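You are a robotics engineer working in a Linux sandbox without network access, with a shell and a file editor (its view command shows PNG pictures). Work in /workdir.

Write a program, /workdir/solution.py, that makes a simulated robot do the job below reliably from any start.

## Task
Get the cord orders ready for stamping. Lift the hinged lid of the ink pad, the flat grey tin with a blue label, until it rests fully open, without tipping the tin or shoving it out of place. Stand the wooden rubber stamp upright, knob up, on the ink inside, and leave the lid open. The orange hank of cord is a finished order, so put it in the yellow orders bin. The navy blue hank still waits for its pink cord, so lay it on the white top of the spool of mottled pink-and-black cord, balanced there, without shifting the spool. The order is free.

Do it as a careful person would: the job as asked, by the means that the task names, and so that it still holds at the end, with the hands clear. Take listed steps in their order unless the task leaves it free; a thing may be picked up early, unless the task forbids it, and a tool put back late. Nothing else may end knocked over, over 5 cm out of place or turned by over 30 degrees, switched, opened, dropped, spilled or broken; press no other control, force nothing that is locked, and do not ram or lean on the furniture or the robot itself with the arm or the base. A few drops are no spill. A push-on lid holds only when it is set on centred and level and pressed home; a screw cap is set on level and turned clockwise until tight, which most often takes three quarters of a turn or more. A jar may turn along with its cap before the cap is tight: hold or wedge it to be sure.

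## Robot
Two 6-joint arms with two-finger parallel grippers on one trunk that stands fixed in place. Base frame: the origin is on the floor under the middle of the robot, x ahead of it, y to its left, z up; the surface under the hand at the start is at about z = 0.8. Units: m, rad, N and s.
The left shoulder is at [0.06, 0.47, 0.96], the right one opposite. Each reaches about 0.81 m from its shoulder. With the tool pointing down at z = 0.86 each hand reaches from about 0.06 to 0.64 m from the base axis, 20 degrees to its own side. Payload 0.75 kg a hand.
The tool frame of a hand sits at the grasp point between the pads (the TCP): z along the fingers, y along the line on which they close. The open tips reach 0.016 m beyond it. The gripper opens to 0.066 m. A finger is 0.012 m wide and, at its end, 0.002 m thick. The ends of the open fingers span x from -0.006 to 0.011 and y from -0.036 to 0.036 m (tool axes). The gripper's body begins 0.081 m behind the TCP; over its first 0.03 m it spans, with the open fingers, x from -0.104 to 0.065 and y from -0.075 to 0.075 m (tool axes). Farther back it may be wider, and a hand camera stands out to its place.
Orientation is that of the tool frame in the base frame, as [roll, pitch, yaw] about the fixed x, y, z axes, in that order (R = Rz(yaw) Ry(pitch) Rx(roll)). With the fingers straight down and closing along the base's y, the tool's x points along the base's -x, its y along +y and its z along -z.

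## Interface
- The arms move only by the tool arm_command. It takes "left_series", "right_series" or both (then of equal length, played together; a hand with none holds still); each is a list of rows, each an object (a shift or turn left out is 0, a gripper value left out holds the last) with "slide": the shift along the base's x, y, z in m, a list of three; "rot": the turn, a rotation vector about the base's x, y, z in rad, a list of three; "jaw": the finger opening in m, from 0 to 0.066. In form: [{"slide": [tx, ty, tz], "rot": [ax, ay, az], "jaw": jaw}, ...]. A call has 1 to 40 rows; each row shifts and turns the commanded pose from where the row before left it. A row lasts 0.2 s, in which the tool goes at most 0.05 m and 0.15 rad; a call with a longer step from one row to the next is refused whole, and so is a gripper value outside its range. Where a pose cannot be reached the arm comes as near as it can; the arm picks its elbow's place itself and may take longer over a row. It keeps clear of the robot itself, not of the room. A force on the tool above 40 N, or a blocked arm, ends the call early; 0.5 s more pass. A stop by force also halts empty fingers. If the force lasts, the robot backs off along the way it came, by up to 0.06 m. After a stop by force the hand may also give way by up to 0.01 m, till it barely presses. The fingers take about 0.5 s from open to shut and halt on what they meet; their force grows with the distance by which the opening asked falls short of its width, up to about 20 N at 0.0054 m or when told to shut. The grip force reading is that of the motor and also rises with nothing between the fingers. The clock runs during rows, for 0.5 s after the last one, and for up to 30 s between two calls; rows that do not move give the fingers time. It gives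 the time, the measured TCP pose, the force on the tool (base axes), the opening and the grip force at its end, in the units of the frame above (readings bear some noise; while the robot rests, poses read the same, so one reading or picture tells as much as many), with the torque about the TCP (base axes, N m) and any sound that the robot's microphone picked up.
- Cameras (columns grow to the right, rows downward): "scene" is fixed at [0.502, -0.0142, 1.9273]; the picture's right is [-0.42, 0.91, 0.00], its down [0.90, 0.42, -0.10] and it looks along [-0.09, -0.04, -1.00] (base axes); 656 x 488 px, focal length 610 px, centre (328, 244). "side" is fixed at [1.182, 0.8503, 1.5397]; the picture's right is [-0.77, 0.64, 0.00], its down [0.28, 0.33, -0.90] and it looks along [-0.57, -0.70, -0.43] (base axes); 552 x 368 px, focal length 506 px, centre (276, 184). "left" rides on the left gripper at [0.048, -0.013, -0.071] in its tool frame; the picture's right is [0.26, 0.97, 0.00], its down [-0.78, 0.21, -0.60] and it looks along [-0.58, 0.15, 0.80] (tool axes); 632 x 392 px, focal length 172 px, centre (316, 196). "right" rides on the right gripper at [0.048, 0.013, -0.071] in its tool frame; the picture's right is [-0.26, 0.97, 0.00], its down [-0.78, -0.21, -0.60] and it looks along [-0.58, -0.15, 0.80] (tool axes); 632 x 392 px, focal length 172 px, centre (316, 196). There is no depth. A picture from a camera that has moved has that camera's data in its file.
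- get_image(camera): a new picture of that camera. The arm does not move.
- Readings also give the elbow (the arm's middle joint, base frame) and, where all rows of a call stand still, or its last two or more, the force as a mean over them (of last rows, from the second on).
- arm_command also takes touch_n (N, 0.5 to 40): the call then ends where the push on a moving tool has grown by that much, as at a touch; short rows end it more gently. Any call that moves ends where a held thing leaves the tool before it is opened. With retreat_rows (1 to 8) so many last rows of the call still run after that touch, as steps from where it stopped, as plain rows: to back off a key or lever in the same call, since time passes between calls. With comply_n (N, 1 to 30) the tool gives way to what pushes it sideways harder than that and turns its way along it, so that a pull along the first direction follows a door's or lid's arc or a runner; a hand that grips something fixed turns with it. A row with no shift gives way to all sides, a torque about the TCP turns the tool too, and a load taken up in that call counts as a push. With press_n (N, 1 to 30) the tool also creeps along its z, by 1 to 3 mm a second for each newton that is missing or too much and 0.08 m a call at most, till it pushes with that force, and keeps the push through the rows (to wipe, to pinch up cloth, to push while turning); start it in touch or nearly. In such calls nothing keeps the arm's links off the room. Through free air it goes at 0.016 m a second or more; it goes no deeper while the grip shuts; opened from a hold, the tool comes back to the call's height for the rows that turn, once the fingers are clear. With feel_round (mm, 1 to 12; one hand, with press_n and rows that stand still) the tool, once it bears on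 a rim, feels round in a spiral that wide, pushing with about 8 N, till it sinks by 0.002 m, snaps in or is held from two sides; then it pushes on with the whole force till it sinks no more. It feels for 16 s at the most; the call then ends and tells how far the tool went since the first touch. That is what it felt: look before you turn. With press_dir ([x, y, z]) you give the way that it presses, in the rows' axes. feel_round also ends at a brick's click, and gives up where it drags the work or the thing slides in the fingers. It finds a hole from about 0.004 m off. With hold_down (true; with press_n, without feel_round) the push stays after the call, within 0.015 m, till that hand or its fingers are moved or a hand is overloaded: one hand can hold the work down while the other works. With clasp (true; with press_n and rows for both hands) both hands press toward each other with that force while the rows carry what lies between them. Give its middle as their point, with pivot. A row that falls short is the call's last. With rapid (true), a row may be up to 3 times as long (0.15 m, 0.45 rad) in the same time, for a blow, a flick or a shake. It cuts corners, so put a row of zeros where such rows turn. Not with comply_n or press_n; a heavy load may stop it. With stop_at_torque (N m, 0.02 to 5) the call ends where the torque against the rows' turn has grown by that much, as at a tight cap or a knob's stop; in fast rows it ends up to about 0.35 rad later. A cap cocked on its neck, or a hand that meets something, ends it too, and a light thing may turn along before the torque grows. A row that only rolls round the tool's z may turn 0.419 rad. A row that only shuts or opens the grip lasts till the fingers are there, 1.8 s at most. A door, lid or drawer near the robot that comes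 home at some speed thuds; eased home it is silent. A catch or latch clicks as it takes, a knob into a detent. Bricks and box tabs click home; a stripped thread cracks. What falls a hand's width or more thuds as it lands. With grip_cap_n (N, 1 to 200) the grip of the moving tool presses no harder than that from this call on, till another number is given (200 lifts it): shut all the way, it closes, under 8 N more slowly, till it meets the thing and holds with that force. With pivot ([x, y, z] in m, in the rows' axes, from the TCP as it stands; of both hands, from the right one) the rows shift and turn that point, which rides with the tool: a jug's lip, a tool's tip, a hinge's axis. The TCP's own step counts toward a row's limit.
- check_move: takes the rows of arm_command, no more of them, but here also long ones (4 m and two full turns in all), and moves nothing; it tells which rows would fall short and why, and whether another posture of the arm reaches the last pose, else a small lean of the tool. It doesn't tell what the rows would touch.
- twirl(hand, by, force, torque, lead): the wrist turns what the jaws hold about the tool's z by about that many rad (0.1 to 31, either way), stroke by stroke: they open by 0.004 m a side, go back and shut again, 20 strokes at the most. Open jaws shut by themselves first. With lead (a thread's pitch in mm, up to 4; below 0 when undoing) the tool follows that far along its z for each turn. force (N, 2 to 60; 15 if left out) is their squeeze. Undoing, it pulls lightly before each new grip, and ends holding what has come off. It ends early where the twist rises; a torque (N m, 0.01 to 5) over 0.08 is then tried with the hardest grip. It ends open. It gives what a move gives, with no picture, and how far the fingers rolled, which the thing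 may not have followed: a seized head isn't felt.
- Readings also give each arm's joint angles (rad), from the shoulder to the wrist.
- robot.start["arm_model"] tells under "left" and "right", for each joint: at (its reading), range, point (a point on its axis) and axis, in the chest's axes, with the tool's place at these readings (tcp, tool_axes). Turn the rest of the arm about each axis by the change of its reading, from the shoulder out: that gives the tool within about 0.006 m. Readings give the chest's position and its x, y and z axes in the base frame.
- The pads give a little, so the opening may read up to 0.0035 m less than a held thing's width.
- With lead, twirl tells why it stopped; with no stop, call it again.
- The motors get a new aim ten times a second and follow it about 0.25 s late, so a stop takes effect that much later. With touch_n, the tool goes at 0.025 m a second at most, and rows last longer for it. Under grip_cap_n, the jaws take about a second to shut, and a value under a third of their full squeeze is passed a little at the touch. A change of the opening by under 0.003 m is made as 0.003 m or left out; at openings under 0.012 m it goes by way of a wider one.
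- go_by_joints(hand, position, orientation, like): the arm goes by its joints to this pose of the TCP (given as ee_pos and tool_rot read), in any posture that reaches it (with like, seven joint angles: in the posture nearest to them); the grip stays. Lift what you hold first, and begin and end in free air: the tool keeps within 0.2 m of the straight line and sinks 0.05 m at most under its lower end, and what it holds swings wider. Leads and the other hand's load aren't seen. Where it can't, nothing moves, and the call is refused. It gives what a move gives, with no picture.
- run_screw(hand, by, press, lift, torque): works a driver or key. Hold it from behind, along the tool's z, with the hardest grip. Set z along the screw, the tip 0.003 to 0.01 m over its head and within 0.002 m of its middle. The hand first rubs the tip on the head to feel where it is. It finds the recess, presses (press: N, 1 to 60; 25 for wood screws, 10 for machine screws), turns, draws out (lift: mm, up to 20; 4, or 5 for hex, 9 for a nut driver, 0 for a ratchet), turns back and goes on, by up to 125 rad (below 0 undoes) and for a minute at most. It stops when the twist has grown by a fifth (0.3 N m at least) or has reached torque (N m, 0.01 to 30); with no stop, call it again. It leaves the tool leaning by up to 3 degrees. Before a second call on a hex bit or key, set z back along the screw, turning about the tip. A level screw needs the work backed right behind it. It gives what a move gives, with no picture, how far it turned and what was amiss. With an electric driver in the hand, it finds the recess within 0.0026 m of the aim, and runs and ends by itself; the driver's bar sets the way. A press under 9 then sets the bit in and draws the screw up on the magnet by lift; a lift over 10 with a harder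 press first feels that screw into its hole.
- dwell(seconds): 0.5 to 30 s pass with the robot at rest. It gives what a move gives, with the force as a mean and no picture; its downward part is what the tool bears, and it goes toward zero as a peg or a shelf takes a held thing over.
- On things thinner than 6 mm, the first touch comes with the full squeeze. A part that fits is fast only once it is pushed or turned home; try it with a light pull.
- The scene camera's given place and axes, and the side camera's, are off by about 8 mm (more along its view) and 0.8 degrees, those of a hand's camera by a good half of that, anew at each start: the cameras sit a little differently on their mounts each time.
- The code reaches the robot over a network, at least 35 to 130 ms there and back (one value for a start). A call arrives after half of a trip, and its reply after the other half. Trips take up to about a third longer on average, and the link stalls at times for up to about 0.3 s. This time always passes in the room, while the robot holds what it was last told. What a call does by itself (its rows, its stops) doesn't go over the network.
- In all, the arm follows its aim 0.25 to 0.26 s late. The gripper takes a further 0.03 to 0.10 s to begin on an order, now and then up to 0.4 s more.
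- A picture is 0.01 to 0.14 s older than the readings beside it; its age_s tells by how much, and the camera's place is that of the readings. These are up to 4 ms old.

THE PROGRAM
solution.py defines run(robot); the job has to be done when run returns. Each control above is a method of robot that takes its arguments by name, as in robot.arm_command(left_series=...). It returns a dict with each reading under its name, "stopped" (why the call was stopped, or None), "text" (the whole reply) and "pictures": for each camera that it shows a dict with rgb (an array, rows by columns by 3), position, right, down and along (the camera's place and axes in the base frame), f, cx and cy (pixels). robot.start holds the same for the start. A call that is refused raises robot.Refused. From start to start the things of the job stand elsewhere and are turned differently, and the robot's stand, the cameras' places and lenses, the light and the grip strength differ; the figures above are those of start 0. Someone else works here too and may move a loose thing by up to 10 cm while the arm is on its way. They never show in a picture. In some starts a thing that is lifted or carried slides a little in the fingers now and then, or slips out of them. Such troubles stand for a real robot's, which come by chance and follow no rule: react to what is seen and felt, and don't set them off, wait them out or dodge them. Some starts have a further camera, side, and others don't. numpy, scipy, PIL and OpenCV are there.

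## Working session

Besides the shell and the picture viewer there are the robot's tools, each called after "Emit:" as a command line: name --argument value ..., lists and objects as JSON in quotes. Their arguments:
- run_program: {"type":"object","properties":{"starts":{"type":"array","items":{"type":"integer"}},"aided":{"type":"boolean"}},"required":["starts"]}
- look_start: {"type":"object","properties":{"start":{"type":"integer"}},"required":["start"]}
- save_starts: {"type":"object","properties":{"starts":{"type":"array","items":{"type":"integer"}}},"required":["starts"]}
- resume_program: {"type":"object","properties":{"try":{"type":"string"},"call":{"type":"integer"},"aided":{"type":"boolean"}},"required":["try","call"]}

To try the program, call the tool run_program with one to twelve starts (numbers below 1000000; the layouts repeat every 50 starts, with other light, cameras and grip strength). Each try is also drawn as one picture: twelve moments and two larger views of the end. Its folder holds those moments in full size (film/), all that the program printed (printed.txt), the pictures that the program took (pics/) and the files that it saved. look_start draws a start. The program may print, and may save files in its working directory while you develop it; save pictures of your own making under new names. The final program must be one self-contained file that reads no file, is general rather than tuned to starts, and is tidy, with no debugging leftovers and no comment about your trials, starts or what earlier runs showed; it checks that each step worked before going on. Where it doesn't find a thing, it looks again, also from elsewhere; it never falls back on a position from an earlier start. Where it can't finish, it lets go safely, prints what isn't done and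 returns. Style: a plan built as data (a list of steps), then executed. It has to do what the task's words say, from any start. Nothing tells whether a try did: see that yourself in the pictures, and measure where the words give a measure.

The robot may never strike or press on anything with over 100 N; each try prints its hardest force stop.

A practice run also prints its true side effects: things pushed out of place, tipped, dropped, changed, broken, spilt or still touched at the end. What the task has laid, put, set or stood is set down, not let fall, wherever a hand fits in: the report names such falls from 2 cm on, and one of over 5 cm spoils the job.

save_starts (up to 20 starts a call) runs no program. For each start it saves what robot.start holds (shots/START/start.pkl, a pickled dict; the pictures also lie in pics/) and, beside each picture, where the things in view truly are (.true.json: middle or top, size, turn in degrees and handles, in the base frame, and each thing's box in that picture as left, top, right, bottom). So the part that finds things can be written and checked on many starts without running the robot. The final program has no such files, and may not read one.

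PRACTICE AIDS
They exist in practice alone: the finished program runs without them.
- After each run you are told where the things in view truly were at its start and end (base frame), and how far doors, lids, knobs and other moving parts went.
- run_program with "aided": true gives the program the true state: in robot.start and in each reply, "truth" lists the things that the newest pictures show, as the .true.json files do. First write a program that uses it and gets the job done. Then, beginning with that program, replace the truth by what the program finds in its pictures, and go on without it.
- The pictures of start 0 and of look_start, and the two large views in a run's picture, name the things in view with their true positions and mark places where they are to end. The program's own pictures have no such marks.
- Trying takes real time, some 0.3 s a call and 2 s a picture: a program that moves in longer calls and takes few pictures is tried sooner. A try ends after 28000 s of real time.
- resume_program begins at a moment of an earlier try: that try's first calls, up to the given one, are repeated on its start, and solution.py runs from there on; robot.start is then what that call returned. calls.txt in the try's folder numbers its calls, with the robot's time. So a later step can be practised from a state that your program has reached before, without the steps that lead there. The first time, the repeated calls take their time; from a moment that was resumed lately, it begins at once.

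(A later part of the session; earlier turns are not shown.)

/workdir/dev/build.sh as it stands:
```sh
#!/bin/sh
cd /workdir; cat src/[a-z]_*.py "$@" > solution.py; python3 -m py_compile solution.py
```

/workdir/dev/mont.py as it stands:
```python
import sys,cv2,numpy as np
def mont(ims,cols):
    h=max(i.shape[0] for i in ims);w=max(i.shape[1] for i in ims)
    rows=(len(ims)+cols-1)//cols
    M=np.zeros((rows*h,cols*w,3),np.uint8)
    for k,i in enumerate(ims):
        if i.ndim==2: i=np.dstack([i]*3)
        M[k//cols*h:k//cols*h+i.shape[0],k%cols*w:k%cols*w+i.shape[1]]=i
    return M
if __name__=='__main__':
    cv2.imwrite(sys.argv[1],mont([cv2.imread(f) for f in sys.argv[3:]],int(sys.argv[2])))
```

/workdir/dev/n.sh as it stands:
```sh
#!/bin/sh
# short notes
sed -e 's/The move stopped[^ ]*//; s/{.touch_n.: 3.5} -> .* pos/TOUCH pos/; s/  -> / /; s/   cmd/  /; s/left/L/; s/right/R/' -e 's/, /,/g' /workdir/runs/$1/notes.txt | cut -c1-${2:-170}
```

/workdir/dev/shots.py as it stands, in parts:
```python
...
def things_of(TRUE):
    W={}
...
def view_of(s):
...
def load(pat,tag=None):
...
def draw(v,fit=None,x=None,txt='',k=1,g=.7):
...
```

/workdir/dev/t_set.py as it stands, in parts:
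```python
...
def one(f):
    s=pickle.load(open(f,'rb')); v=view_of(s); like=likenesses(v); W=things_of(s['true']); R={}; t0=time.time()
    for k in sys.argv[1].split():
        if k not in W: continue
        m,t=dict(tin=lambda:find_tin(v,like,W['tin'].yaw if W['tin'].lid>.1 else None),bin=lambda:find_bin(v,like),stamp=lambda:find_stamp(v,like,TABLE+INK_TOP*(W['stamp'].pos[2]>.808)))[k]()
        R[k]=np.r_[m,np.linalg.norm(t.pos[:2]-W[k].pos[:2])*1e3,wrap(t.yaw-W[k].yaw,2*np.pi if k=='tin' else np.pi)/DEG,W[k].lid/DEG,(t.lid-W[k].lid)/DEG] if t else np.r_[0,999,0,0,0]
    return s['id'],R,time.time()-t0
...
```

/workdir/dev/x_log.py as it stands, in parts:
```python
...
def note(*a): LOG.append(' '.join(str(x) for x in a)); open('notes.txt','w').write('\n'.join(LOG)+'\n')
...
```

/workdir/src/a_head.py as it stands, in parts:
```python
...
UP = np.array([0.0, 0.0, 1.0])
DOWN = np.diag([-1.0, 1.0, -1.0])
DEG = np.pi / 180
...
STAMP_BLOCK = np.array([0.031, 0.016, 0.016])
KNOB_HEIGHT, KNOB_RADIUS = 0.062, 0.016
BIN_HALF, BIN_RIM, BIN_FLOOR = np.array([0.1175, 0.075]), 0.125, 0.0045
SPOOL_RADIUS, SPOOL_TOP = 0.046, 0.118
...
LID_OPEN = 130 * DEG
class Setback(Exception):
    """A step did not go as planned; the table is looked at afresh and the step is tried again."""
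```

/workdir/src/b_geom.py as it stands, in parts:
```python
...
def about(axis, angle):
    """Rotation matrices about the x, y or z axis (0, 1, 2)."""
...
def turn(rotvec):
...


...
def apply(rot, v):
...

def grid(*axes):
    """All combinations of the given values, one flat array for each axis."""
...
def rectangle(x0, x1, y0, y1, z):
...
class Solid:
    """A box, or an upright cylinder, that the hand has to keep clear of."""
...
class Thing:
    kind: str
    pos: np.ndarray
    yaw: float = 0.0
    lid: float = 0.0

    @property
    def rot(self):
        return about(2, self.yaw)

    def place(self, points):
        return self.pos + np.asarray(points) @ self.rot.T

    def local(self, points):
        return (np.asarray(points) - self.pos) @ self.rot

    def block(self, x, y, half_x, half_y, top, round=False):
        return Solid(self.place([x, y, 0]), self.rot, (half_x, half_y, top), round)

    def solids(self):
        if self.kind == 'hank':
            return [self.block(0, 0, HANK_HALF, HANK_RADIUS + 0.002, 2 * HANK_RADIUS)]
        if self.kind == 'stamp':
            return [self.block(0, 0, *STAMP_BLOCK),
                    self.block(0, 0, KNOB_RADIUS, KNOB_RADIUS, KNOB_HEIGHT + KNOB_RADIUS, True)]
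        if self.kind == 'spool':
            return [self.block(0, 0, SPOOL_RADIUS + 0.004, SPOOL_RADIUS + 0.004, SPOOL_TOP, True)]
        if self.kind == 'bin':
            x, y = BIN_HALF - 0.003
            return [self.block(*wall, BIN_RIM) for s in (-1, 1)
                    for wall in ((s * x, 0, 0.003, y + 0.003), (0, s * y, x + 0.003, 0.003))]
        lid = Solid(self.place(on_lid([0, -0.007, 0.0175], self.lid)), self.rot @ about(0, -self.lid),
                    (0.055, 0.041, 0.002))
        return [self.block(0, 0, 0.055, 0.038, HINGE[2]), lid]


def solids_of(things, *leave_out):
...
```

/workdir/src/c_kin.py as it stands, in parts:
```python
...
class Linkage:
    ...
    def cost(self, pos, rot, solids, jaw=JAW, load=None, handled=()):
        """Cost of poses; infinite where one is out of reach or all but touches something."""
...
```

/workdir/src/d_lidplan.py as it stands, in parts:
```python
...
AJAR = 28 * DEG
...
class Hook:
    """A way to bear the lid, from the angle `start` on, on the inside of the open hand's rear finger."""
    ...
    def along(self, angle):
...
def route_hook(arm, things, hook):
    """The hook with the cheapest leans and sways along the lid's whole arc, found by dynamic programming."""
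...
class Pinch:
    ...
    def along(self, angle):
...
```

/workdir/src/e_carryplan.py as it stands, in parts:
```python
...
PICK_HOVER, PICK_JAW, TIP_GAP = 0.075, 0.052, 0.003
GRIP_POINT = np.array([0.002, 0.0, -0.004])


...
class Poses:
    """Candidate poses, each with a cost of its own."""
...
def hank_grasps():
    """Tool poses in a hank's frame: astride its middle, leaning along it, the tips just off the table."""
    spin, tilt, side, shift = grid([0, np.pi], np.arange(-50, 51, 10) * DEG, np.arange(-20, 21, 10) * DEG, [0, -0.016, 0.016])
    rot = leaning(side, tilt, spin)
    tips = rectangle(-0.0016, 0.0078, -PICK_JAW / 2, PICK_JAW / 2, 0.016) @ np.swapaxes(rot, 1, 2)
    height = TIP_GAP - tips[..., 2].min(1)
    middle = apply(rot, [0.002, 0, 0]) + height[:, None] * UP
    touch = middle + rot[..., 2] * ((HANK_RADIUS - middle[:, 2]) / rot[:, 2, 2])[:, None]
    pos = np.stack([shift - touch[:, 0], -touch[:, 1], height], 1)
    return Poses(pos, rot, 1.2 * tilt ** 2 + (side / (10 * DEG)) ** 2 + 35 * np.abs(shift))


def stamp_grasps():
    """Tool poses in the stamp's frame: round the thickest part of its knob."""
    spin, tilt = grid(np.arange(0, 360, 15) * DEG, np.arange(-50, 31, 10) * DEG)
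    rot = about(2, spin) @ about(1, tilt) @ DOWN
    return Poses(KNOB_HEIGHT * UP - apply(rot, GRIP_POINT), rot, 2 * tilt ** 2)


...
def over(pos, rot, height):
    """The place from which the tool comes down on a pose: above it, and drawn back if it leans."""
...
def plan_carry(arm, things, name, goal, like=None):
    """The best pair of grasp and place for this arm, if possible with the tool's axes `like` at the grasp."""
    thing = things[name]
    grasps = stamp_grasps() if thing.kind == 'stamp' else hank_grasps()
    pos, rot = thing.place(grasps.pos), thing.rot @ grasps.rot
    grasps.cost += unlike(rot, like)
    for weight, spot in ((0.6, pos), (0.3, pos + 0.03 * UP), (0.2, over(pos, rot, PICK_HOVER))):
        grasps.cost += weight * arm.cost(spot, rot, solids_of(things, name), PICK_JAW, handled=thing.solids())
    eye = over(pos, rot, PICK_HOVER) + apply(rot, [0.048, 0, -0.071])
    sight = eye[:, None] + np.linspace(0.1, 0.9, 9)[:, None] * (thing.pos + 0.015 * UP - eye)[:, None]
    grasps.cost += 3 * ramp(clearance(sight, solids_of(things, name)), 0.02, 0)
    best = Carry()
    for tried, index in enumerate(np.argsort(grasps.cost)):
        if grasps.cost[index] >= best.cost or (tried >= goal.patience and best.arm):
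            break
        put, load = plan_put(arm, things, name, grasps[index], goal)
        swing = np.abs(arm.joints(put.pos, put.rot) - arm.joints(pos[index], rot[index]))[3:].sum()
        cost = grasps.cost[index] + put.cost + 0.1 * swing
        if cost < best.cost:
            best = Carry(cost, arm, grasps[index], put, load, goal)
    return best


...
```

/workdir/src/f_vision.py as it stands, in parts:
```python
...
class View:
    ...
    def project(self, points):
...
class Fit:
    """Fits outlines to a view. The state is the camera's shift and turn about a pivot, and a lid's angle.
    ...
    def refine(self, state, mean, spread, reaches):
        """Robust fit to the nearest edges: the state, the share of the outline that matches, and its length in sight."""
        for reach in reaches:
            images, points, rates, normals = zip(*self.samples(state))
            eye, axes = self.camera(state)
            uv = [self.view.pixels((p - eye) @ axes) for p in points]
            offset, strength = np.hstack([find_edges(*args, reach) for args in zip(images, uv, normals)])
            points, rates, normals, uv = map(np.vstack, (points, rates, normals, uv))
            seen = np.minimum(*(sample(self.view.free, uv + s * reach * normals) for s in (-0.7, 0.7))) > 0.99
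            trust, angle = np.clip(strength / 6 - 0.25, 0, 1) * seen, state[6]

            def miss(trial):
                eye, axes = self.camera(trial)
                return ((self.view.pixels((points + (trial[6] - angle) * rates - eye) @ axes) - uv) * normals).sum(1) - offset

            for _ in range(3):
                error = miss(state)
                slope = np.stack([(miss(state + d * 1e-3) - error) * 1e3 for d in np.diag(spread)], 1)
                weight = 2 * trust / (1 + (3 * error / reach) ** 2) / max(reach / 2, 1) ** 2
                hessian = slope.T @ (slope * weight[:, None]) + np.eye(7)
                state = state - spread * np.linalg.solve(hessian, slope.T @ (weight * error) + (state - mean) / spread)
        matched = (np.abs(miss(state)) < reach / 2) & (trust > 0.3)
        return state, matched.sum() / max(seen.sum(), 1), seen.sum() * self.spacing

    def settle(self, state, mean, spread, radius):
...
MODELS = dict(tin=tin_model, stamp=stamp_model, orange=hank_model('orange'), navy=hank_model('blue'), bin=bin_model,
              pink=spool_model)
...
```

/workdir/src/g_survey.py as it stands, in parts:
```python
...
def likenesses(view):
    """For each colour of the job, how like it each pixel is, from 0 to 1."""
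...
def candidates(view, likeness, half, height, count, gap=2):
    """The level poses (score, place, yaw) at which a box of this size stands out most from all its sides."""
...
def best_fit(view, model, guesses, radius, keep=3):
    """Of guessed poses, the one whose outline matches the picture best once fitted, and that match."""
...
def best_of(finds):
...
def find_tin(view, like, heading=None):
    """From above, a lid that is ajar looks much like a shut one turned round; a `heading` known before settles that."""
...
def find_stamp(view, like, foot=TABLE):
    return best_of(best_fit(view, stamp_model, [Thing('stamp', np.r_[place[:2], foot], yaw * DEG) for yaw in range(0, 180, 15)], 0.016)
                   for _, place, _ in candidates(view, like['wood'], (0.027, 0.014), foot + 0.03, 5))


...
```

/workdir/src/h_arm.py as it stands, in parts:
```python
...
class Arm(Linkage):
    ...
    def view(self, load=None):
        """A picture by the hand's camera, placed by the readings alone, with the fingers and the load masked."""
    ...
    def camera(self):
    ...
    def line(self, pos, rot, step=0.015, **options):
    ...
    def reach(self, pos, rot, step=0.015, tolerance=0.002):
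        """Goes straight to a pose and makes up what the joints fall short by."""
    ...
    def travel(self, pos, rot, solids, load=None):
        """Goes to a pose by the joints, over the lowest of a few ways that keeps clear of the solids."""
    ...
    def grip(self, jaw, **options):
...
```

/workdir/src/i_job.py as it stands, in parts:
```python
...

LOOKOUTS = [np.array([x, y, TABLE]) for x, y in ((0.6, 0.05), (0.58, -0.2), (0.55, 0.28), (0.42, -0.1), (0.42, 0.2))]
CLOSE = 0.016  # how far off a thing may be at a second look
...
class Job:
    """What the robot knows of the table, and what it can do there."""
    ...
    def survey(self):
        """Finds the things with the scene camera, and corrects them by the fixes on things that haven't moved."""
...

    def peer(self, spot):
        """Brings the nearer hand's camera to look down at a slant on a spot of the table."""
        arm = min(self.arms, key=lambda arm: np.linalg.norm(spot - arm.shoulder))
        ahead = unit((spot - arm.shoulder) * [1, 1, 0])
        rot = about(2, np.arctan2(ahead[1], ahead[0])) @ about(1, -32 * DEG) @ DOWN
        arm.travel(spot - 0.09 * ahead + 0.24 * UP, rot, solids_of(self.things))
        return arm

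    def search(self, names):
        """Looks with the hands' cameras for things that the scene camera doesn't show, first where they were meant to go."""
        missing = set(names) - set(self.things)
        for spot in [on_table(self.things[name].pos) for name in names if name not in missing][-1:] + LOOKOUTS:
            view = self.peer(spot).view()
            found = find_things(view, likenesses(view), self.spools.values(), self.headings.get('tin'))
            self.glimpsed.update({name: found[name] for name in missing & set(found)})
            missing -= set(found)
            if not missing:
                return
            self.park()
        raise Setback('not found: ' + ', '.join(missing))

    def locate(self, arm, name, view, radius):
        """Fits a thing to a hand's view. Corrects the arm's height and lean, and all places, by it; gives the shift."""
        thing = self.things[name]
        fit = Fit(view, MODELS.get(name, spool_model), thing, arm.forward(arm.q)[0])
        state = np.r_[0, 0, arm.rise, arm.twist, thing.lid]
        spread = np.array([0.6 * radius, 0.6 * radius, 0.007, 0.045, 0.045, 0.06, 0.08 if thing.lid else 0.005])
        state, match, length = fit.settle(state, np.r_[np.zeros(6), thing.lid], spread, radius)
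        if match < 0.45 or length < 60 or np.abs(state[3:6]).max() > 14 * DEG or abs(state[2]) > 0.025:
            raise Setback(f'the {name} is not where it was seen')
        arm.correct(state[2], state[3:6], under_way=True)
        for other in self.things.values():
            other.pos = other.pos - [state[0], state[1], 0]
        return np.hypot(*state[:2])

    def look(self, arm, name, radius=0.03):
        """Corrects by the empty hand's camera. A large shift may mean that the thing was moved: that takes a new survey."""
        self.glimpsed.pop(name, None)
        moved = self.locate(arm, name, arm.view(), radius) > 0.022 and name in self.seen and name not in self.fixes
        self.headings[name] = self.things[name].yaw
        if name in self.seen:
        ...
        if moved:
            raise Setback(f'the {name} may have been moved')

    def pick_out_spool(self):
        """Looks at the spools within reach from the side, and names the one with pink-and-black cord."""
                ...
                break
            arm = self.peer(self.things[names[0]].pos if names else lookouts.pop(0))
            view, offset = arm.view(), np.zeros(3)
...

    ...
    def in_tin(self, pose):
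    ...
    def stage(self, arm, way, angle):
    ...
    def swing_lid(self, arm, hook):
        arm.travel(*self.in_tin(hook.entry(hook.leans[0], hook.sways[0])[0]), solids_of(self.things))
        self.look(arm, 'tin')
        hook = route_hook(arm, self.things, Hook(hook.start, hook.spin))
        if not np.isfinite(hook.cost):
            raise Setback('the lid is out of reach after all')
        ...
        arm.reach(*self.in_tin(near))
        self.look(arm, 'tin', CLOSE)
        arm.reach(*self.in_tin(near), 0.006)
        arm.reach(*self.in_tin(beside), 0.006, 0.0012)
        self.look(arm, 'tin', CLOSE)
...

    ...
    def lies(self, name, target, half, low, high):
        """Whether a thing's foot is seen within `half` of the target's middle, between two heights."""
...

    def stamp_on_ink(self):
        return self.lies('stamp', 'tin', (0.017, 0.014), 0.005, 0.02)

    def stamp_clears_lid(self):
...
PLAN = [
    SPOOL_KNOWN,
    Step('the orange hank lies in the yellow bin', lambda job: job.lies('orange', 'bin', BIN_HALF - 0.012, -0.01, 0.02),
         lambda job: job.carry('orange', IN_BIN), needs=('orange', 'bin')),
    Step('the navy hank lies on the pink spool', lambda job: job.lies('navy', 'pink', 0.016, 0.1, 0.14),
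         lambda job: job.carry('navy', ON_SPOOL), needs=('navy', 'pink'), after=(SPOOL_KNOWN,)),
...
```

```bash
cd /workdir; export OMP_NUM_THREADS=1 OPENBLAS_NUM_THREADS=1; python3 - <<'E'
import sys; sys.path.insert(0,'dev'); from ed import sub
sub('a',"""BIN_HALF, BIN_RIM""","""UPRIGHT = (0, 0.0)
STAMP_RESTS = {UPRIGHT: 0.0, (0, 90 * DEG): 0.016, (1, 107 * DEG): 0.034}  # by axis and angle of its fall: the origin's height
BIN_HALF, BIN_RIM""")
sub('b',"""    lid: float = 0.0

    @property
    def rot(self):
        return about(2, self.yaw)
""","""    lid: float = 0.0
    fall: tuple = UPRIGHT

    @property
    def rot(self):
        return about(2, self.yaw) @ about(*self.fall)
""")
sub('b',"""            return [self.block(0, 0, *STAMP_BLOCK),
                    self.block(0, 0, KNOB_RADIUS, KNOB_RADIUS, KNOB_HEIGHT + KNOB_RADIUS, True)]
""","""            return [self.block(0, 0, *STAMP_BLOCK),
                    self.block(0, 0, KNOB_RADIUS, KNOB_RADIUS, KNOB_HEIGHT + KNOB_RADIUS, True)]
""")
sub('b',"""        return Solid(self.place([x, y, 0]), self.rot, (half_x, half_y, top), round)""",
"""        return Solid(self.place([x, y, top / 2]), self.rot, (half_x, half_y, top / 2), round)""")
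sub('e',"""def stamp_grasps():
    \"\"\"Tool poses in the stamp's frame: round the thickest part of its knob.\"\"\"
    spin, tilt = grid(np.arange(0, 360, 15) * DEG, np.arange(-50, 31, 10) * DEG)
    rot = about(2, spin) @ about(1, tilt) @ DOWN
    return Poses(KNOB_HEIGHT * UP - apply(rot, GRIP_POINT), rot, 2 * tilt ** 2)
""","""def stamp_grasps(stamp):
    \"\"\"Tool poses in the stamp's frame: round the thickest part of its knob, with the very tips if it has fallen over.\"\"\"
    upright = stamp.fall == UPRIGHT
    spin, tilt = grid(np.arange(0, 360, 15) * DEG, np.arange(*((-50, 31) if upright else (-70, 71)), 10) * DEG)
    rot = about(2, spin) @ about(1, tilt) @ DOWN
    pos = KNOB_HEIGHT * UP - apply(rot, [0.002, 0, -0.004 if upright else 0.005])
    tips = pos[:, None] + FINGER_TIPS @ np.swapaxes(rot, 1, 2)
    spare = (tips - KNOB_HEIGHT * UP) @ stamp.rot[2] + KNOB_RADIUS
    return Poses(pos, rot, np.where(upright | (spare.min(1) > 0.002), 2 * tilt ** 2, np.inf))
""")
sub('e',"""GRIP_POINT = np.array([0.002, 0.0, -0.004])
""","""FINGER_TIPS = rectangle(-0.0016, 0.0078, -PICK_JAW / 2, PICK_JAW / 2, 0.016)
""")
sub('e',"tips = rectangle(-0.0016, 0.0078, -PICK_JAW / 2, PICK_JAW / 2, 0.016) @ np.swapaxes(rot, 1, 2)","tips = FINGER_TIPS @ np.swapaxes(rot, 1, 2)")
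sub('e',"stamp_grasps() if","stamp_grasps(thing) if")
sub('g',"""    return best_of(best_fit(view, stamp_model, [Thing('stamp', np.r_[place[:2], foot], yaw * DEG) for yaw in range(0, 180, 15)], 0.016)
                   for _, place, _ in candidates(view, like['wood'], (0.027, 0.014), foot + 0.03, 5))
""","""    \"\"\"The stamp stands or, after a slip, lies on one of its sides.\"\"\"
    def guesses(place, fall):
        for yaw in np.arange(0, 180 if fall == UPRIGHT else 360, 15) * DEG:
            stamp = Thing('stamp', np.r_[place[:2], foot + STAMP_RESTS[fall]], yaw, fall=fall)
            yield replace(stamp, pos=stamp.pos - 0.025 * stamp.rot[:, 2] * [1, 1, 0])

    places = [place for _, place, _ in candidates(view, like['wood'], (0.027, 0.014), foot + 0.03, 5)]
    return best_of(best_fit(view, stamp_model, guesses(place, fall), 0.016) for place in places for fall in STAMP_RESTS)
""")
sub('i',"""    def stamp_on_ink(self):
        return self.lies('stamp', 'tin', (0.017, 0.014), 0.005, 0.02)
""","""    def stamp_on_ink(self):
        return self.lies('stamp', 'tin', (0.017, 0.014), 0.005, 0.02) and self.things['stamp'].fall == UPRIGHT
""")
sub('i',"job.lies('navy', 'pink', 0.016,","job.lies('navy', 'pink', 0.028,")
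sub('i',"""    def peer(self, spot):
        \"\"\"Brings the nearer hand's camera to look down at a slant on a spot of the table.\"\"\"""","""    def peer(self, spot, slant):
        \"\"\"Brings the nearer hand's camera to look down on a spot of the table, with the hand at a slant.\"\"\"""")
sub('i',"""about(1, -32 * DEG) @ DOWN
        arm.travel(spot - 0.09 * ahead + 0.24 * UP,""","""about(1, -slant) @ DOWN
        arm.travel(spot - (0.02 + 0.125 * slant) * ahead + 0.24 * UP,""")
sub('i',"view = self.peer(spot).view()","view = self.peer(spot, 0).view()")
sub('i',"else lookouts.pop(0))","else lookouts.pop(0), 32 * DEG)")
sub('i',"((0.6, 0.05), (0.58, -0.2), (0.55, 0.28), (0.42, -0.1), (0.42, 0.2))","((0.58, 0.05), (0.56, -0.2), (0.54, 0.28), (0.34, -0.12), (0.34, 0.2))")
sub('i',"all places, by it; gives the shift.","all places, by it.")
sub('i',"        return np.hypot(*state[:2])\n","        return state\n")
sub('i',"""        \"\"\"Corrects by the empty hand's camera. A large shift may mean that the thing was moved: that takes a new survey.\"\"\"
        self.glimpsed.pop(name, None)
        moved = self.locate(arm, name, arm.view(), radius) > 0.022 and name in self.seen and name not in self.fixes
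""","""        \"\"\"Corrects by the empty hand's camera, and gives the angle of the thing's lid.

        A large shift may mean that the thing was moved: that takes a new survey.
        \"\"\"
        self.glimpsed.pop(name, None)
        state = self.locate(arm, name, arm.view(), radius)
        moved = np.hypot(*state[:2]) > 0.022 and name in self.seen and name not in self.fixes
""")
sub('i',"""            raise Setback(f'the {name} may have been moved')
""","""            raise Setback(f'the {name} may have been moved')
        return state[6]
""")
sub('i',"""        self.look(arm, 'tin')
        hook = route_hook(arm, self.things, Hook(hook.start, hook.spin))
""","""        angle = self.look(arm, 'tin')
        if hook.start:
            self.things['tin'].lid = np.clip(angle, 10 * DEG, LID_OPEN - 8 * DEG)
        hook = route_hook(arm, self.things, Hook(self.things['tin'].lid, hook.spin))
""")
sub('i',"""        self.look(arm, 'tin', CLOSE)
        arm.reach(*self.in_tin(hook.along(hook.start)), 0.003, 0.0012)
""","""        if self.look(arm, 'tin', CLOSE) < hook.start - 9 * DEG:
            raise Setback('the lid has sunk')
        arm.reach(*self.in_tin(hook.along(hook.start)), 0.003, 0.0012)
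""")
sub('i',"""            self.look(arm, 'tin', CLOSE)
            self.stage(arm, hook, hook.start)
""","""            if self.look(arm, 'tin', CLOSE) < AJAR / 2:
                raise Setback('the finger has missed the tab')
            self.stage(arm, hook, hook.start)
""")
sub('dev/t_set.py',"(t.lid-W[k].lid)/DEG]","(t.lid-W[k].lid+t.fall[1])/DEG]")
E
time python3 dev/t_set.py stamp 's.*'; time python3 dev/t_plan.py
```

```text
stamp 70 [0.6  0.65 0.75]
1.3212199687957764
0: r6.8 l1.9 lid l0.5 l0.1 4s
1: r9.1 l3.0 lid l0.0 l0.0 3s
2: r6.3 l0.6 lid l3.1 P38(0.0) l0.0 7s
3: r7.7 l2.0 lid l0.0 l0.1 3s
4: r5.9 l3.5 lid l1.5 l0.3 7s
5: r7.3 l1.9 lid r0.8 l0.7 4s
6: r9.1 l1.7 lid l5.0 P50(0.6) l1.6 6s
7: r8.7 l1.1 lid r0.0 l0.1 4s
8: r13.1 l1.6 lid l2.9 l0.1 5s
9: r9.9 l2.3 lid l0.0 l0.1 6s
10: r10.6 l2.1 lid l4.6 l0.2 5s
11: r6.4 l1.8 lid l0.0 l0.1 5s
12: r10.4 l0.9 lid r0.0 l0.2 3s
13: r5.8 l1.0 lid r0.0 l0.1 6s
14: r7.4 l0.8 lid r0.1 l0.5 2s
15: r7.2 l1.8 lid r1.3 l0.7 2s
16: r5.9 l2.0 lid l3.4 l0.3 6s
17: r9.8 l2.0 lid l0.9 l0.1 3s
18: r7.8 l1.0 lid l1.0 l0.2 2s
19: r6.7 l3.8 lid l0.8 l0.2 3s
20: r7.5 l5.0 lid l0.7 l0.4 3s
21: r8.5 l0.9 lid r1.6 l0.4 1s
22: r5.8 l1.0 lid r1.2 l0.2 8s
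23: r8.6 l0.4 lid l4.0 P38(0.5) l0.2 7s
24: r5.9 r1.9 lid r0.4 l0.4 5s
25: r6.9 l2.9 lid l3.0 r0.8 3s
26: r13.1 INF(relay 1.7) lid r1.3 l5.6 3s
27: r6.1 l0.7 lid r9.8 P50(4.3) l1.0 4s
28: r5.9 l0.9 lid l2.3 l0.1 9s
29: r6.0 l2.2 lid l0.3 l0.2 5s
30: r5.8 INF(relay 4.7) lid r1.5 r0.4 7s
31: r7.1 l1.0 lid r0.0 l0.2 4s
32: r6.7 l0.8 lid l0.9 l0.7 3s
33: r22.8 l0.7 lid r0.4 l0.1 2s
34: r7.2 l1.4 lid r0.5 l1.0 2s
real	0m54.401s
user	1m43.543s
sys	0m0.691s

real	1m33.919s
user	2m40.975s
sys	0m8.041s
```

```bash
cd /workdir; cat > dev/x_drop.py <<'E'


# fault injection: let each named thing go once, after lifting and tilting it
DROP={'stamp':1}
_take=Job.take
def take(self,name,plan):
    plan=_take(self,name,plan); arm=plan.arm
    if DROP.get(name) and plan.goal.target:
        DROP[name]-=1; pos,rot=arm.pose; rng=np.random.default_rng(int(abs(pos[1])*1e5))
        for _ in range(30):
            a=rng.uniform(0,6.28); r=turn(np.array([np.cos(a),np.sin(a),0])*.9)@rot
            if np.isfinite(arm.cost(pos[None],r[None],solids_of(self.things,name),.04)[0]): break
        arm.line(pos,r); arm.grip(.05); arm.line(pos+.04*UP,rot); arm.grip(0); note('DROPPED',name)
    return plan
Job.take=take
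_sv=Job.survey
def survey(self):
    _sv(self); s=self.things.get('stamp'); t=TRUE.get('rubber stamp',{})
    note('   stamp',s and (s.fall[0],round(s.fall[1]/DEG),round(s.yaw/DEG),s.pos),'true',t.get('tilt'),t.get('yaw'),t.get('centre'))
Job.survey=survey
del PLAN[:3]
E
sh dev/build.sh dev/x_log.py dev/x_drop.py
```

```text
(no output)
```

Emit:
run_program --starts '[23,9,12,17]' --aided true

```text
start 23: the program ran to its end; ended at 426 s after 264 calls; force stops 0; side effects: none; picture: runs/018_start23/film.png
truly, at the start (base frame, m): ink pad's lid middle [0.399, 0.026, 0.818], turned to -0.0 degrees (shut 0.0, open 130.0); rubber stamp middle [0.309, 0.137, 0.839], turned -5.0 degrees; ink pad middle [0.394, 0.024, 0.808], turned 103.0 degrees; orange hank of cord middle [0.303, -0.141, 0.815], turned -43.0 degrees; order bin middle [0.604, -0.148, 0.862], turned -70.0 degrees; navy blue hank of cord middle [0.364, 0.314, 0.815], turned -96.0 degrees; pink camouflage cord spool middle [0.55, 0.141, 0.859], turned -99.0 degrees; white cord spool middle [0.597, 0.266, 0.856], turned -90.0 degrees; pink camouflage cord end middle [0.597, 0.111, 0.804]
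truly, at the end (base frame, m): ink pad's lid middle [0.354, 0.014, 0.852], turned to 122.7 degrees (shut 0.0, open 130.0); rubber stamp middle [0.413, 0.03, 0.853], turned -77.0 degrees; ink pad middle [0.411, 0.028, 0.808], turned 103.0 degrees; orange hank of cord middle [0.303, -0.141, 0.815], turned -43.0 degrees; order bin middle [0.604, -0.148, 0.862], turned -70.0 degrees; navy blue hank of cord middle [0.364, 0.314, 0.815], turned -96.0 degrees; pink camouflage cord spool middle [0.55, 0.141, 0.859], turned -99.0 degrees; scale's gram and metre key middle [0.563, -0.441, 0.838], slid to -0.0 (shut 0.0, open 0.004); scale's ZERO key middle [0.563, -0.413, 0.838], slid to -0.0 (shut 0.0, open 0.004); scale's ON key middle [0.563, -0.385, 0.838], slid to -0.0 (shut 0.0, open 0.004)
truly, parts that move: ink pad's lid turns from 0 (shut) to 130 (open) degrees: -0 at the start, -0 to 130 on the way, 122.7 at the end; scale's gram and metre key slides from 0 (shut) to 4 (open) mm: -0 at the start, -0 to -0 on the way, -0 at the end; scale's ZERO key slides from 0 (shut) to 4 (open) mm: -0 at the start, -0 to -0 on the way, -0 at the end; scale's ON key slides from 0 (shut) to 4 (open) mm: -0 at the start, -0 to -0 on the way, -0 at the end
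Setback: the stamp has slipped from the fingers
Setback: the tin is not where it was seen
All done.

start 9: the program ran to its end; ended at 157 s after 94 calls; force stops 0; side effects: none; picture: runs/018_start9/film.png
truly, at the start (base frame, m): ink pad's lid middle [0.31, 0.064, 0.818], turned to -0.0 degrees (shut 0.0, open 130.0); rubber stamp middle [0.313, 0.236, 0.839], turned 96.0 degrees; ink pad middle [0.305, 0.062, 0.808], turned 116.0 degrees; orange hank of cord middle [0.309, -0.049, 0.815], turned 169.0 degrees; order bin middle [0.587, -0.141, 0.862], turned 177.0 degrees; navy blue hank of cord middle [0.436, 0.242, 0.815], turned 160.0 degrees; pink camouflage cord spool middle [0.587, 0.138, 0.859], turned 62.0 degrees; pink camouflage cord end middle [0.544, 0.169, 0.804]; white cord spool middle [0.597, 0.266, 0.856], turned -90.0 degrees
truly, at the end (base frame, m): ink pad's lid middle [0.246, 0.032, 0.849], turned to 129.9 degrees (shut 0.0, open 130.0); rubber stamp middle [0.306, 0.063, 0.853], turned 114.0 degrees; ink pad middle [0.301, 0.061, 0.808], turned 117.0 degrees; orange hank of cord middle [0.309, -0.049, 0.815], turned 169.0 degrees; order bin middle [0.587, -0.141, 0.862], turned 177.0 degrees; navy blue hank of cord middle [0.436, 0.242, 0.815], turned 160.0 degrees; pink camouflage cord spool middle [0.587, 0.138, 0.859], turned 62.0 degrees; scale's gram and metre key middle [0.563, -0.441, 0.838], slid to -0.0 (shut 0.0, open 0.004); scale's ZERO key middle [0.563, -0.413, 0.838], slid to -0.0 (shut 0.0, open 0.004); scale's ON key middle [0.563, -0.385, 0.838], slid to -0.0 (shut 0.0, open 0.004)
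truly, parts that move: ink pad's lid turns from 0 (shut) to 130 (open) degrees: -0 at the start, -0 to 130 on the way, 129.9 at the end; scale's gram and metre key slides from 0 (shut) to 4 (open) mm: -0 at the start, -0 to -0 on the way, -0 at the end; scale's ZERO key slides from 0 (shut) to 4 (open) mm: -0 at the start, -0 to -0 on the way, -0 at the end; scale's ON key slides from 0 (shut) to 4 (open) mm: -0 at the start, -0 to -0 on the way, -0 at the end
Setback: the tin may have been moved
Setback: the stamp has slipped from the fingers
All done.

start 12: the program ran to its end; ended at 267 s after 136 calls; force stops 0; side effects: stamp tipped; picture: runs/018_start12/film.png
truly, at the start (base frame, m): ink pad's lid middle [0.333, -0.009, 0.818], turned to -0.0 degrees (shut 0.0, open 130.0); rubber stamp middle [0.412, 0.156, 0.839], turned 167.0 degrees; ink pad middle [0.338, -0.009, 0.808], turned -84.0 degrees; orange hank of cord middle [0.388, -0.183, 0.815], turned -1.0 degrees; order bin middle [0.626, -0.187, 0.862], turned -105.0 degrees; navy blue hank of cord middle [0.3, 0.178, 0.815], turned 43.0 degrees; pink camouflage cord spool middle [0.555, 0.057, 0.859], turned 83.0 degrees; pink camouflage cord end middle [0.507, 0.086, 0.804]; white cord spool middle [0.597, 0.216, 0.856], turned -90.0 degrees
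truly, at the end (base frame, m): ink pad's lid middle [0.403, -0.007, 0.849], turned to 130.0 degrees (shut 0.0, open 130.0); rubber stamp middle [0.389, 0.089, 0.816], turned 156.0 degrees; ink pad middle [0.34, -0.011, 0.808], turned -86.0 degrees; orange hank of cord middle [0.388, -0.183, 0.815], turned -1.0 degrees; order bin middle [0.626, -0.187, 0.862], turned -105.0 degrees; navy blue hank of cord middle [0.3, 0.178, 0.815], turned 43.0 degrees; pink camouflage cord spool middle [0.555, 0.057, 0.859], turned 83.0 degrees; scale's ZERO key middle [0.563, -0.463, 0.838], slid to -0.0 (shut 0.0, open 0.004); scale's gram and metre key middle [0.563, -0.491, 0.838], slid to -0.0 (shut 0.0, open 0.004); scale's ON key middle [0.563, -0.435, 0.838], slid to -0.0 (shut 0.0, open 0.004)
truly, parts that move: ink pad's lid turns from 0 (shut) to 130 (open) degrees: -0 at the start, -0 to 130 on the way, 130 at the end; scale's ZERO key slides from 0 (shut) to 4 (open) mm: -0 at the start, -0 to -0 on the way, -0 at the end; scale's gram and metre key slides from 0 (shut) to 4 (open) mm: -0 at the start, -0 to -0 on the way, -0 at the end; scale's ON key slides from 0 (shut) to 4 (open) mm: -0 at the start, -0 to -0 on the way, -0 at the end
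Setback: the tin may have been moved
Setback: the lid has sunk
Setback: the stamp has slipped from the fingers
Setback: the stamp is not where it was seen
Setback: the stamp is not where it was seen
Setback: the stamp is not where it was seen
Setback: the stamp is not where it was seen
Setback: the stamp is not where it was seen
Not done: the stamp stands on the ink

start 17: the program ran to its end; ended at 154 s after 90 calls; force stops 0; side effects: none; picture: runs/018_start17/film.png
truly, at the start (base frame, m): ink pad's lid middle [0.424, 0.13, 0.818], turned to -0.0 degrees (shut 0.0, open 130.0); rubber stamp middle [0.372, 0.28, 0.839], turned 108.0 degrees; ink pad middle [0.419, 0.128, 0.808], turned 109.0 degrees; orange hank of cord middle [0.419, -0.138, 0.815], turned 88.0 degrees; order bin middle [0.611, -0.167, 0.862], turned 89.0 degrees; navy blue hank of cord middle [0.385, 0.387, 0.815], turned 13.0 degrees; pink camouflage cord spool middle [0.593, 0.06, 0.859], turned 34.0 degrees
truly, at the end (base frame, m): ink pad's lid middle [0.351, 0.108, 0.849], turned to 130.0 degrees (shut 0.0, open 130.0); rubber stamp middle [0.416, 0.133, 0.853], turned 106.0 degrees; ink pad middle [0.411, 0.129, 0.808], turned 109.0 degrees; orange hank of cord middle [0.419, -0.138, 0.815], turned 88.0 degrees; order bin middle [0.611, -0.167, 0.862], turned 89.0 degrees; navy blue hank of cord middle [0.385, 0.387, 0.815], turned 13.0 degrees; pink camouflage cord spool middle [0.593, 0.06, 0.859], turned 34.0 degrees
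truly, parts that move: ink pad's lid turns from 0 (shut) to 130 (open) degrees: -0 at the start, -0 to 130 on the way, 130 at the end
Setback: the stamp has slipped from the fingers
All done.
```

```bash
cd /workdir; for s in 23 12; do sh dev/n.sh 018_start$s 150 | sed 's/or(.*lid/lid/' | grep -v "held#\| [LR] 0.0"; echo; done; for s in 9 17; do sh dev/n.sh 018_start$s 150 | grep "   stamp\|DROP"; done
```

```text
survey#0 t13 ti(394,24,808)+13+7 st(309,137,839)+10+6 lid 0/-0.0 S2
   stamp (0,0,175,array([0.319,0.143,0.8  ])) true 0 -5.0 [0.309,0.137,0.839]
== the ink pad's lid rests fully open
  look#1 l tin [14 14 -1] [-1  4  2  0] q0.86 n556 w0.0661
  look#2 l tin [-1  1 -1] [-1  4  2  0] q0.82 n600 w0.0661
  look#3 l tin [1 1 1] [0 3 2 0] q0.63 n480 w0.0460
   L 0 {'grip_cap_n': 4} ->  pos [0.4369,0.0279,0.8218] w 0.027 F [-5.4,9.0,7.3] 
survey#4 t60 ti(391,20,808)+0-9 st(309,137,839)-4-9 lid 42/40.2 S2
   stamp (0,0,174,array([0.305,0.128,0.8  ])) true 0 -5.0 [0.309,0.137,0.839]
== the ink pad's lid rests fully open
  look#5 l tin [-13  -6   7] [-1 -3  1 46] q0.92 n604 w0.0657
  look#6 l tin [5 1 6] [-1 -2  2 45] q0.85 n716 w0.0657
  look#7 l tin [5 1 3] [-2  1  2 42] q0.81 n812 w0.0657
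   end of swing lid 130.0 tilt 2
survey#9 t106 ti(386,20,808)+12+6 st(309,137,839)+10+6 lid 133/130.0 S2
   stamp (0,0,175,array([0.319,0.143,0.8  ])) true 0 -5.0 [0.309,0.137,0.839]
== the stamp stands on the ink
  look#10 l stamp [ 6 10  0] [0 2 1 0] q0.85 n192 w0.0657
  look#11 l stamp [1 2 1] [0 1 1 0] q0.90 n232 w0.0657
   L 0  pos [0.3111,0.1289,0.8556] w 0.0262 F [-5.8,10.6,-0.3] 
   L 0  pos [0.3107,0.127,0.9373] w 0.0 F [-5.0,6.1,0.7] 
DROPPED stamp
SETBACK the stamp has slipped from the fingers
survey#14 t150 ti(386,20,808)+13+6 st(369,148,839)+12+7 lid 133/130.0 S2
   stamp (0,0,-5,array([0.381,0.155,0.8  ])) true 0 -4.0 [0.369,0.148,0.839]
== the stamp stands on the ink
  look#15 l stamp [ 8  9 -1] [0 1 0 0] q0.83 n192 w0.0657
  look#16 l stamp [ 1  1 -2] [1 1 1 0] q0.88 n224 w0.0657
   L 0  pos [0.3721,0.1446,0.8594] w 0.027 F [7.7,-8.9,10.8] 
  look#19 l tin [-4  4  1] [ -2  -2   1 132] q0.60 n556 w0.0270
   L -1 TOUCH pos [0.3943,0.0144,0.8863] w 0.027 F [-12.8,19.8,-5.3] 
   L -1 TOUCH pos [0.3946,0.0152,0.8737] w 0.027 F [13.3,-19.4,5.4] 
survey#21 t192 ti(386,20,808)+13+6 st(389,23,853)+11+5 lid 100/130.0 S2
   stamp (0,0,106,array([0.4  ,0.028,0.814])) true 0 -78.0 [0.389,0.023,0.853]
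== the stamp stands clear of the lid
  look#22 l stamp [ 8  8 -4] [0 2 4 0] q0.82 n204 w0.0657
  look#23 l stamp [ 1  1 -4] [0 3 5 0] q0.86 n232 w0.0657
   L 0  pos [0.388,0.019,0.8744] w 0.027 F [-3.4,4.2,5.3] 
   L -1 TOUCH pos [0.3893,0.1614,0.8607] w 0.027 F [0.2,0.2,-1.8] 
survey#26 t233 ti(385,23,808)+13+6 st(388,167,839)+11+7 lid 108/130.0 S2
   stamp (0,0,97,array([0.399,0.174,0.8  ])) true 0 -86.0 [0.388,0.167,0.839]
== the ink pad's lid rests fully open
  look#27 l tin [-12   7 -16] [  3  -7   3 120] q0.62 n500 w0.0661
  look#28 l tin [ 8  3 -8] [  1  -1   3 127] q0.90 n604 w0.0661
  look#29 l tin [ 9  3 -5] [  0   3   4 122] q0.73 n808 w0.0661
   end of swing lid 130.0 tilt 2
survey#31 t267 ti(394,24,808)+14+6 st(388,167,839)+11+7 lid 133/130.0 S2
   stamp (0,0,97,array([0.399,0.174,0.8  ])) true 0 -86.0 [0.388,0.167,0.839]
== the stamp stands on the ink
  look#32 l stamp [ 7 12  3] [-2  3  5  0] q0.90 n232 w0.0661
  look#33 l stamp [3 1 1] [-2  4  5  0] q0.79 n300 w0.0661
   L 0  pos [0.3911,0.1589,0.8569] w 0.0262 F [-1.9,2.4,5.3] 
  look#36 l tin [-3 -1  0] [ -1  -1   2 134] q0.90 n656 w0.0262
   L -1 TOUCH pos [0.4058,0.0174,0.8847] w 0.0262 F [-0.2,0.1,-0.9] 
   L -1 TOUCH pos [0.4054,0.0174,0.8735] w 0.0262 F [8.6,-12.1,3.1] 
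survey#38 t308 ti(394,24,808)+14+6 st(397,24,853)+11+5 lid 103/130.0 S2
   stamp (0,0,106,array([0.408,0.029,0.814])) true 0 -78.0 [0.397,0.024,0.853]
== the stamp stands clear of the lid
  look#39 l stamp [14 12 -3] [-2  5  4  0] q0.92 n244 w0.0661
  look#40 l stamp [ 2  0 -2] [-2  6  5  0] q0.79 n292 w0.0661
   L 0  pos [0.396,0.0159,0.8758] w 0.0274 F [11.1,-19.5,0.2] 
   L -1 TOUCH pos [0.3632,0.1583,0.8622] w 0.0274 F [-1.7,3.4,-0.7] 
survey#43 t354 ti(394,23,808)+13+6 st(363,167,839)+9+7 lid 101/130.0 S2
   stamp (0,0,92,array([0.372,0.174,0.8  ])) true 0 -89.0 [0.363,0.167,0.839]
== the ink pad's lid rests fully open
  look#44 l tin [-2  9 -6] [  2  -2   3 112] q0.50 n652 w0.0661
  look#45 l tin [ -1   4 -17] [  0  -3   2 122] q0.67 n564 w0.0661
  look#46 l tin [ -2   4 -13] [ -3   2   0 115] q0.27 n604 w0.0661
SETBACK the tin is not where it was seen
survey#47 t386 ti(412,26,808)+14+6 st(363,167,839)+8+7 lid 124/121.1 S2
   stamp (0,0,92,array([0.371,0.174,0.8  ])) true 0 -89.0 [0.363,0.167,0.839]
== the stamp stands on the ink
  look#48 l stamp [ 5 12  5] [-1  2  2  0] q0.86 n224 w0.0661
  look#49 l stamp [3 1 4] [-1  4  4  0] q0.79 n292 w0.0661
   L 0  pos [0.3648,0.1586,0.8547] w 0.0258 F [3.7,-5.7,-1.5] 
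  look#52 l tin [-1 -5  2] [  1  -2   2 125] q0.85 n768 w0.0258
   L -1 TOUCH pos [0.4214,0.0248,0.883] w 0.0258 F [-11.4,13.3,-4.7] 
   L -1 TOUCH pos [0.4211,0.024,0.868] w 0.0258 F [-10.6,14.0,-3.4] 
survey#54 t426 ti(411,28,808)+14+6 st(413,30,853)+11+6 lid 125/122.7 S2
   stamp (0,0,101,array([0.424,0.036,0.814])) true 0 -77.0 [0.413,0.03,0.853]

survey#0 t13 ti(338,-9,808)+24-19 st(412,156,839)+25-20 lid 0/-0.0 S2
   stamp (0,0,-14,array([0.437,0.136,0.8  ])) true 0 167.0 [0.412,0.156,0.839]
== the ink pad's lid rests fully open
  look#1 r tin [ 23 -14   4] [-1 -2  3  0] q0.88 n576 w0.0661
SETBACK the tin may have been moved
survey#2 t35 ti(338,-9,808)+1-6 st(412,156,839)+3-6 lid 17/-0.0 S2
   stamp (0,0,-14,array([0.415,0.15 ,0.8  ])) true 0 167.0 [0.412,0.156,0.839]
== the ink pad's lid rests fully open
  look#3 r tin [13  2 11] [-2  5  3  8] q0.93 n580 w0.0661
  look#4 r tin [-16   0  -1] [-1 -5  3 -2] q0.80 n652 w0.0661
  look#5 r tin [ 2 -1  1] [-1 -4  3 -1] q0.82 n816 w0.0661
SETBACK the lid has sunk
survey#6 t66 ti(338,-9,808)+2-5 st(412,156,839)+3-6 lid 0/-0.0 S2
   stamp (0,0,-14,array([0.415,0.15 ,0.8  ])) true 0 167.0 [0.412,0.156,0.839]
== the ink pad's lid rests fully open
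  look#7 r tin [0 1 3] [-1 -3  2  0] q0.81 n616 w0.0661
  look#8 r tin [-1  1  2] [-1 -3  3  0] q0.86 n712 w0.0661
  look#9 r tin [0 0 2] [-1 -3  3 -1] q0.74 n712 w0.0661
  look#10 r tin [1 0 5] [-2  0  2 30] q0.81 n948 w0.0661
   end of swing lid 130.0 tilt 4
survey#12 t115 ti(340,-9,808)+2-7 st(412,156,839)+4-8 lid 122/129.9 S2
   stamp (0,0,-14,array([0.416,0.148,0.8  ])) true 0 167.0 [0.412,0.156,0.839]
== the stamp stands on the ink
  look#13 l stamp [  4 -13   2] [ 1 -3 -3  0] q0.96 n180 w0.0661
  look#14 l stamp [1 0 2] [ 1 -3 -3  0] q1.00 n224 w0.0661
   L 0  pos [0.4101,0.1599,0.8571] w 0.0266 F [8.1,-6.2,0.4] 
   L 0  pos [0.415,0.1569,0.9352] w 0.0 F [-2.1,1.8,2.8] 
DROPPED stamp
SETBACK the stamp has slipped from the fingers
survey#17 t164 ti(340,-11,808)+2-7 st(389,89,816)-2-12T89 lid 122/130.0 S2
   stamp (0,0,76,array([0.387,0.077,0.8  ])) true 89 156.0 [0.389,0.089,0.816]
== the stamp stands on the ink
  look#18 l stamp [21 -6 16] [0 6 8 0] q0.48 n208 w0.0661
  look#19 l stamp [ 0 -2 31] [-1  9 -1  0] q0.44 n272 w0.0661
SETBACK the stamp is not where it was seen
survey#20 t185 ti(340,-11,808)-9-4 st(389,89,816)-12-8T89 lid 123/130.0 S2
   stamp (0,0,75,array([0.377,0.081,0.8  ])) true 89 156.0 [0.389,0.089,0.816]
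== the stamp stands on the ink
  look#21 l stamp [15 -6 14] [1 8 8 0] q0.50 n208 w0.0661
  look#22 l stamp [-2 -2 28] [ 0 11 -1  0] q0.41 n272 w0.0661
SETBACK the stamp is not where it was seen
survey#23 t207 ti(340,-11,808)-11-3 st(389,89,816)-14-7T89 lid 123/130.0 S2
   stamp (0,0,77,array([0.375,0.082,0.8  ])) true 89 156.0 [0.389,0.089,0.816]
== the stamp stands on the ink
  look#24 l stamp [15 -6 17] [1 9 7 0] q0.35 n192 w0.0661
SETBACK the stamp is not where it was seen
survey#25 t225 ti(340,-11,808)-11-3 st(389,89,816)-14-7T89 lid 122/130.0 S2
   stamp (0,0,75,array([0.375,0.082,0.8  ])) true 89 156.0 [0.389,0.089,0.816]
== the stamp stands on the ink
  look#26 l stamp [15 -4 18] [ 1 10  5  0] q0.54 n200 w0.0661
  look#27 l stamp [-19  -6   0] [-1  1  3  0] q0.30 n336 w0.0661
SETBACK the stamp is not where it was seen
survey#28 t248 ti(340,-11,808)-12-3 st(389,89,816)-16-7T89 lid 122/130.0 S2
   stamp (0,0,76,array([0.373,0.082,0.8  ])) true 89 156.0 [0.389,0.089,0.816]
== the stamp stands on the ink
  look#29 l stamp [14 -7 13] [2 9 4 0] q0.36 n200 w0.0661
SETBACK the stamp is not where it was seen
survey#30 t267 ti(340,-11,808)-12-3 st(389,89,816)-15-7T89 lid 123/130.0 S2
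   stamp (0,0,75,array([0.374,0.082,0.8  ])) true 89 156.0 [0.389,0.089,0.816]

   stamp (0,0,96,array([0.282,0.232,0.8  ])) true 0 96.0 [0.313,0.236,0.839]
   stamp (0,0,96,array([0.308,0.242,0.8  ])) true 0 96.0 [0.313,0.236,0.839]
   stamp (0,0,96,array([0.315,0.245,0.8  ])) true 0 96.0 [0.313,0.236,0.839]
DROPPED stamp
   stamp (0,0,95,array([0.295,0.294,0.8  ])) true 0 96.0 [0.294,0.285,0.839]
   stamp (0,0,110,array([0.309,0.071,0.814])) true 0 114.0 [0.306,0.063,0.853]
   stamp (0,0,107,array([0.382,0.291,0.8  ])) true 0 108.0 [0.372,0.28,0.839]
   stamp (0,0,107,array([0.382,0.291,0.8  ])) true 0 108.0 [0.372,0.28,0.839]
DROPPED stamp
   stamp (0,0,116,array([0.393,0.267,0.8  ])) true 0 116.0 [0.383,0.256,0.839]
   stamp (0,0,103,array([0.426,0.143,0.814])) true 0 106.0 [0.416,0.133,0.853]
```

```bash
cd /workdir; export OMP_NUM_THREADS=1 OPENBLAS_NUM_THREADS=1; cat > dev/v1.py <<'E'
exec(open('/workdir/dev/shots.py').read())
S={s['id']:s for p in ('018_start23','018_start12') for s in load(p)}
ims=[]
for id_ in ('018.23.21','018.23.26','018.23.43','018.12.2','018.12.12','018.12.17'):
    s=S[id_]; v=view_of(s); L=likenesses(v); W=things_of(s['true'])
    if id_.endswith('17'): m,t=find_stamp(v,L); name='stamp'
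    else: m,t=find_tin(v,L,W['tin'].yaw); name='tin'
    m2,t2=best_fit(v,MODELS[name],[W[name]],.034); print(id_,m,t.lid/DEG,m2,t2.lid/DEG)
    u=v.project(t.pos+(t.rot@[0,.025,0] if t.lid>1 else 0))*4; u=u.astype(int); col=[]
    for im in (draw(v,Fit(v,MODELS[name],t,t.pos,3),np.r_[np.zeros(6),t.lid],g=1,k=4),draw(v,g=.7,k=4)):
        col.append(np.pad(im,((190,190),(190,190),(0,0)))[u[1]:u[1]+380,u[0]:u[0]+380])
    ims.append(np.vstack(col))
cv2.imwrite('/tmp/a.png',cv2.resize(np.hstack(ims),None,fx=.7,fy=.7,interpolation=cv2.INTER_AREA))
E
python3 dev/v1.py
```

```text
018.23.21 0.7445344924926758 100.20146685527541 0.7399386167526245 133.3626291478716
018.23.26 0.7631504535675049 107.55765020979564 0.756003201007843 132.73282822418025
018.23.43 0.7630754113197327 100.50490731252647 0.7532726526260376 132.76328359331487
018.12.2 0.8926698565483093 16.539277499953016 0.8925127387046814 0.0
018.12.12 0.8384795784950256 122.44728646563107 0.8378061056137085 122.5814675486164
018.12.17 0.5842006206512451 0.0 0.4123131036758423 0.0
```

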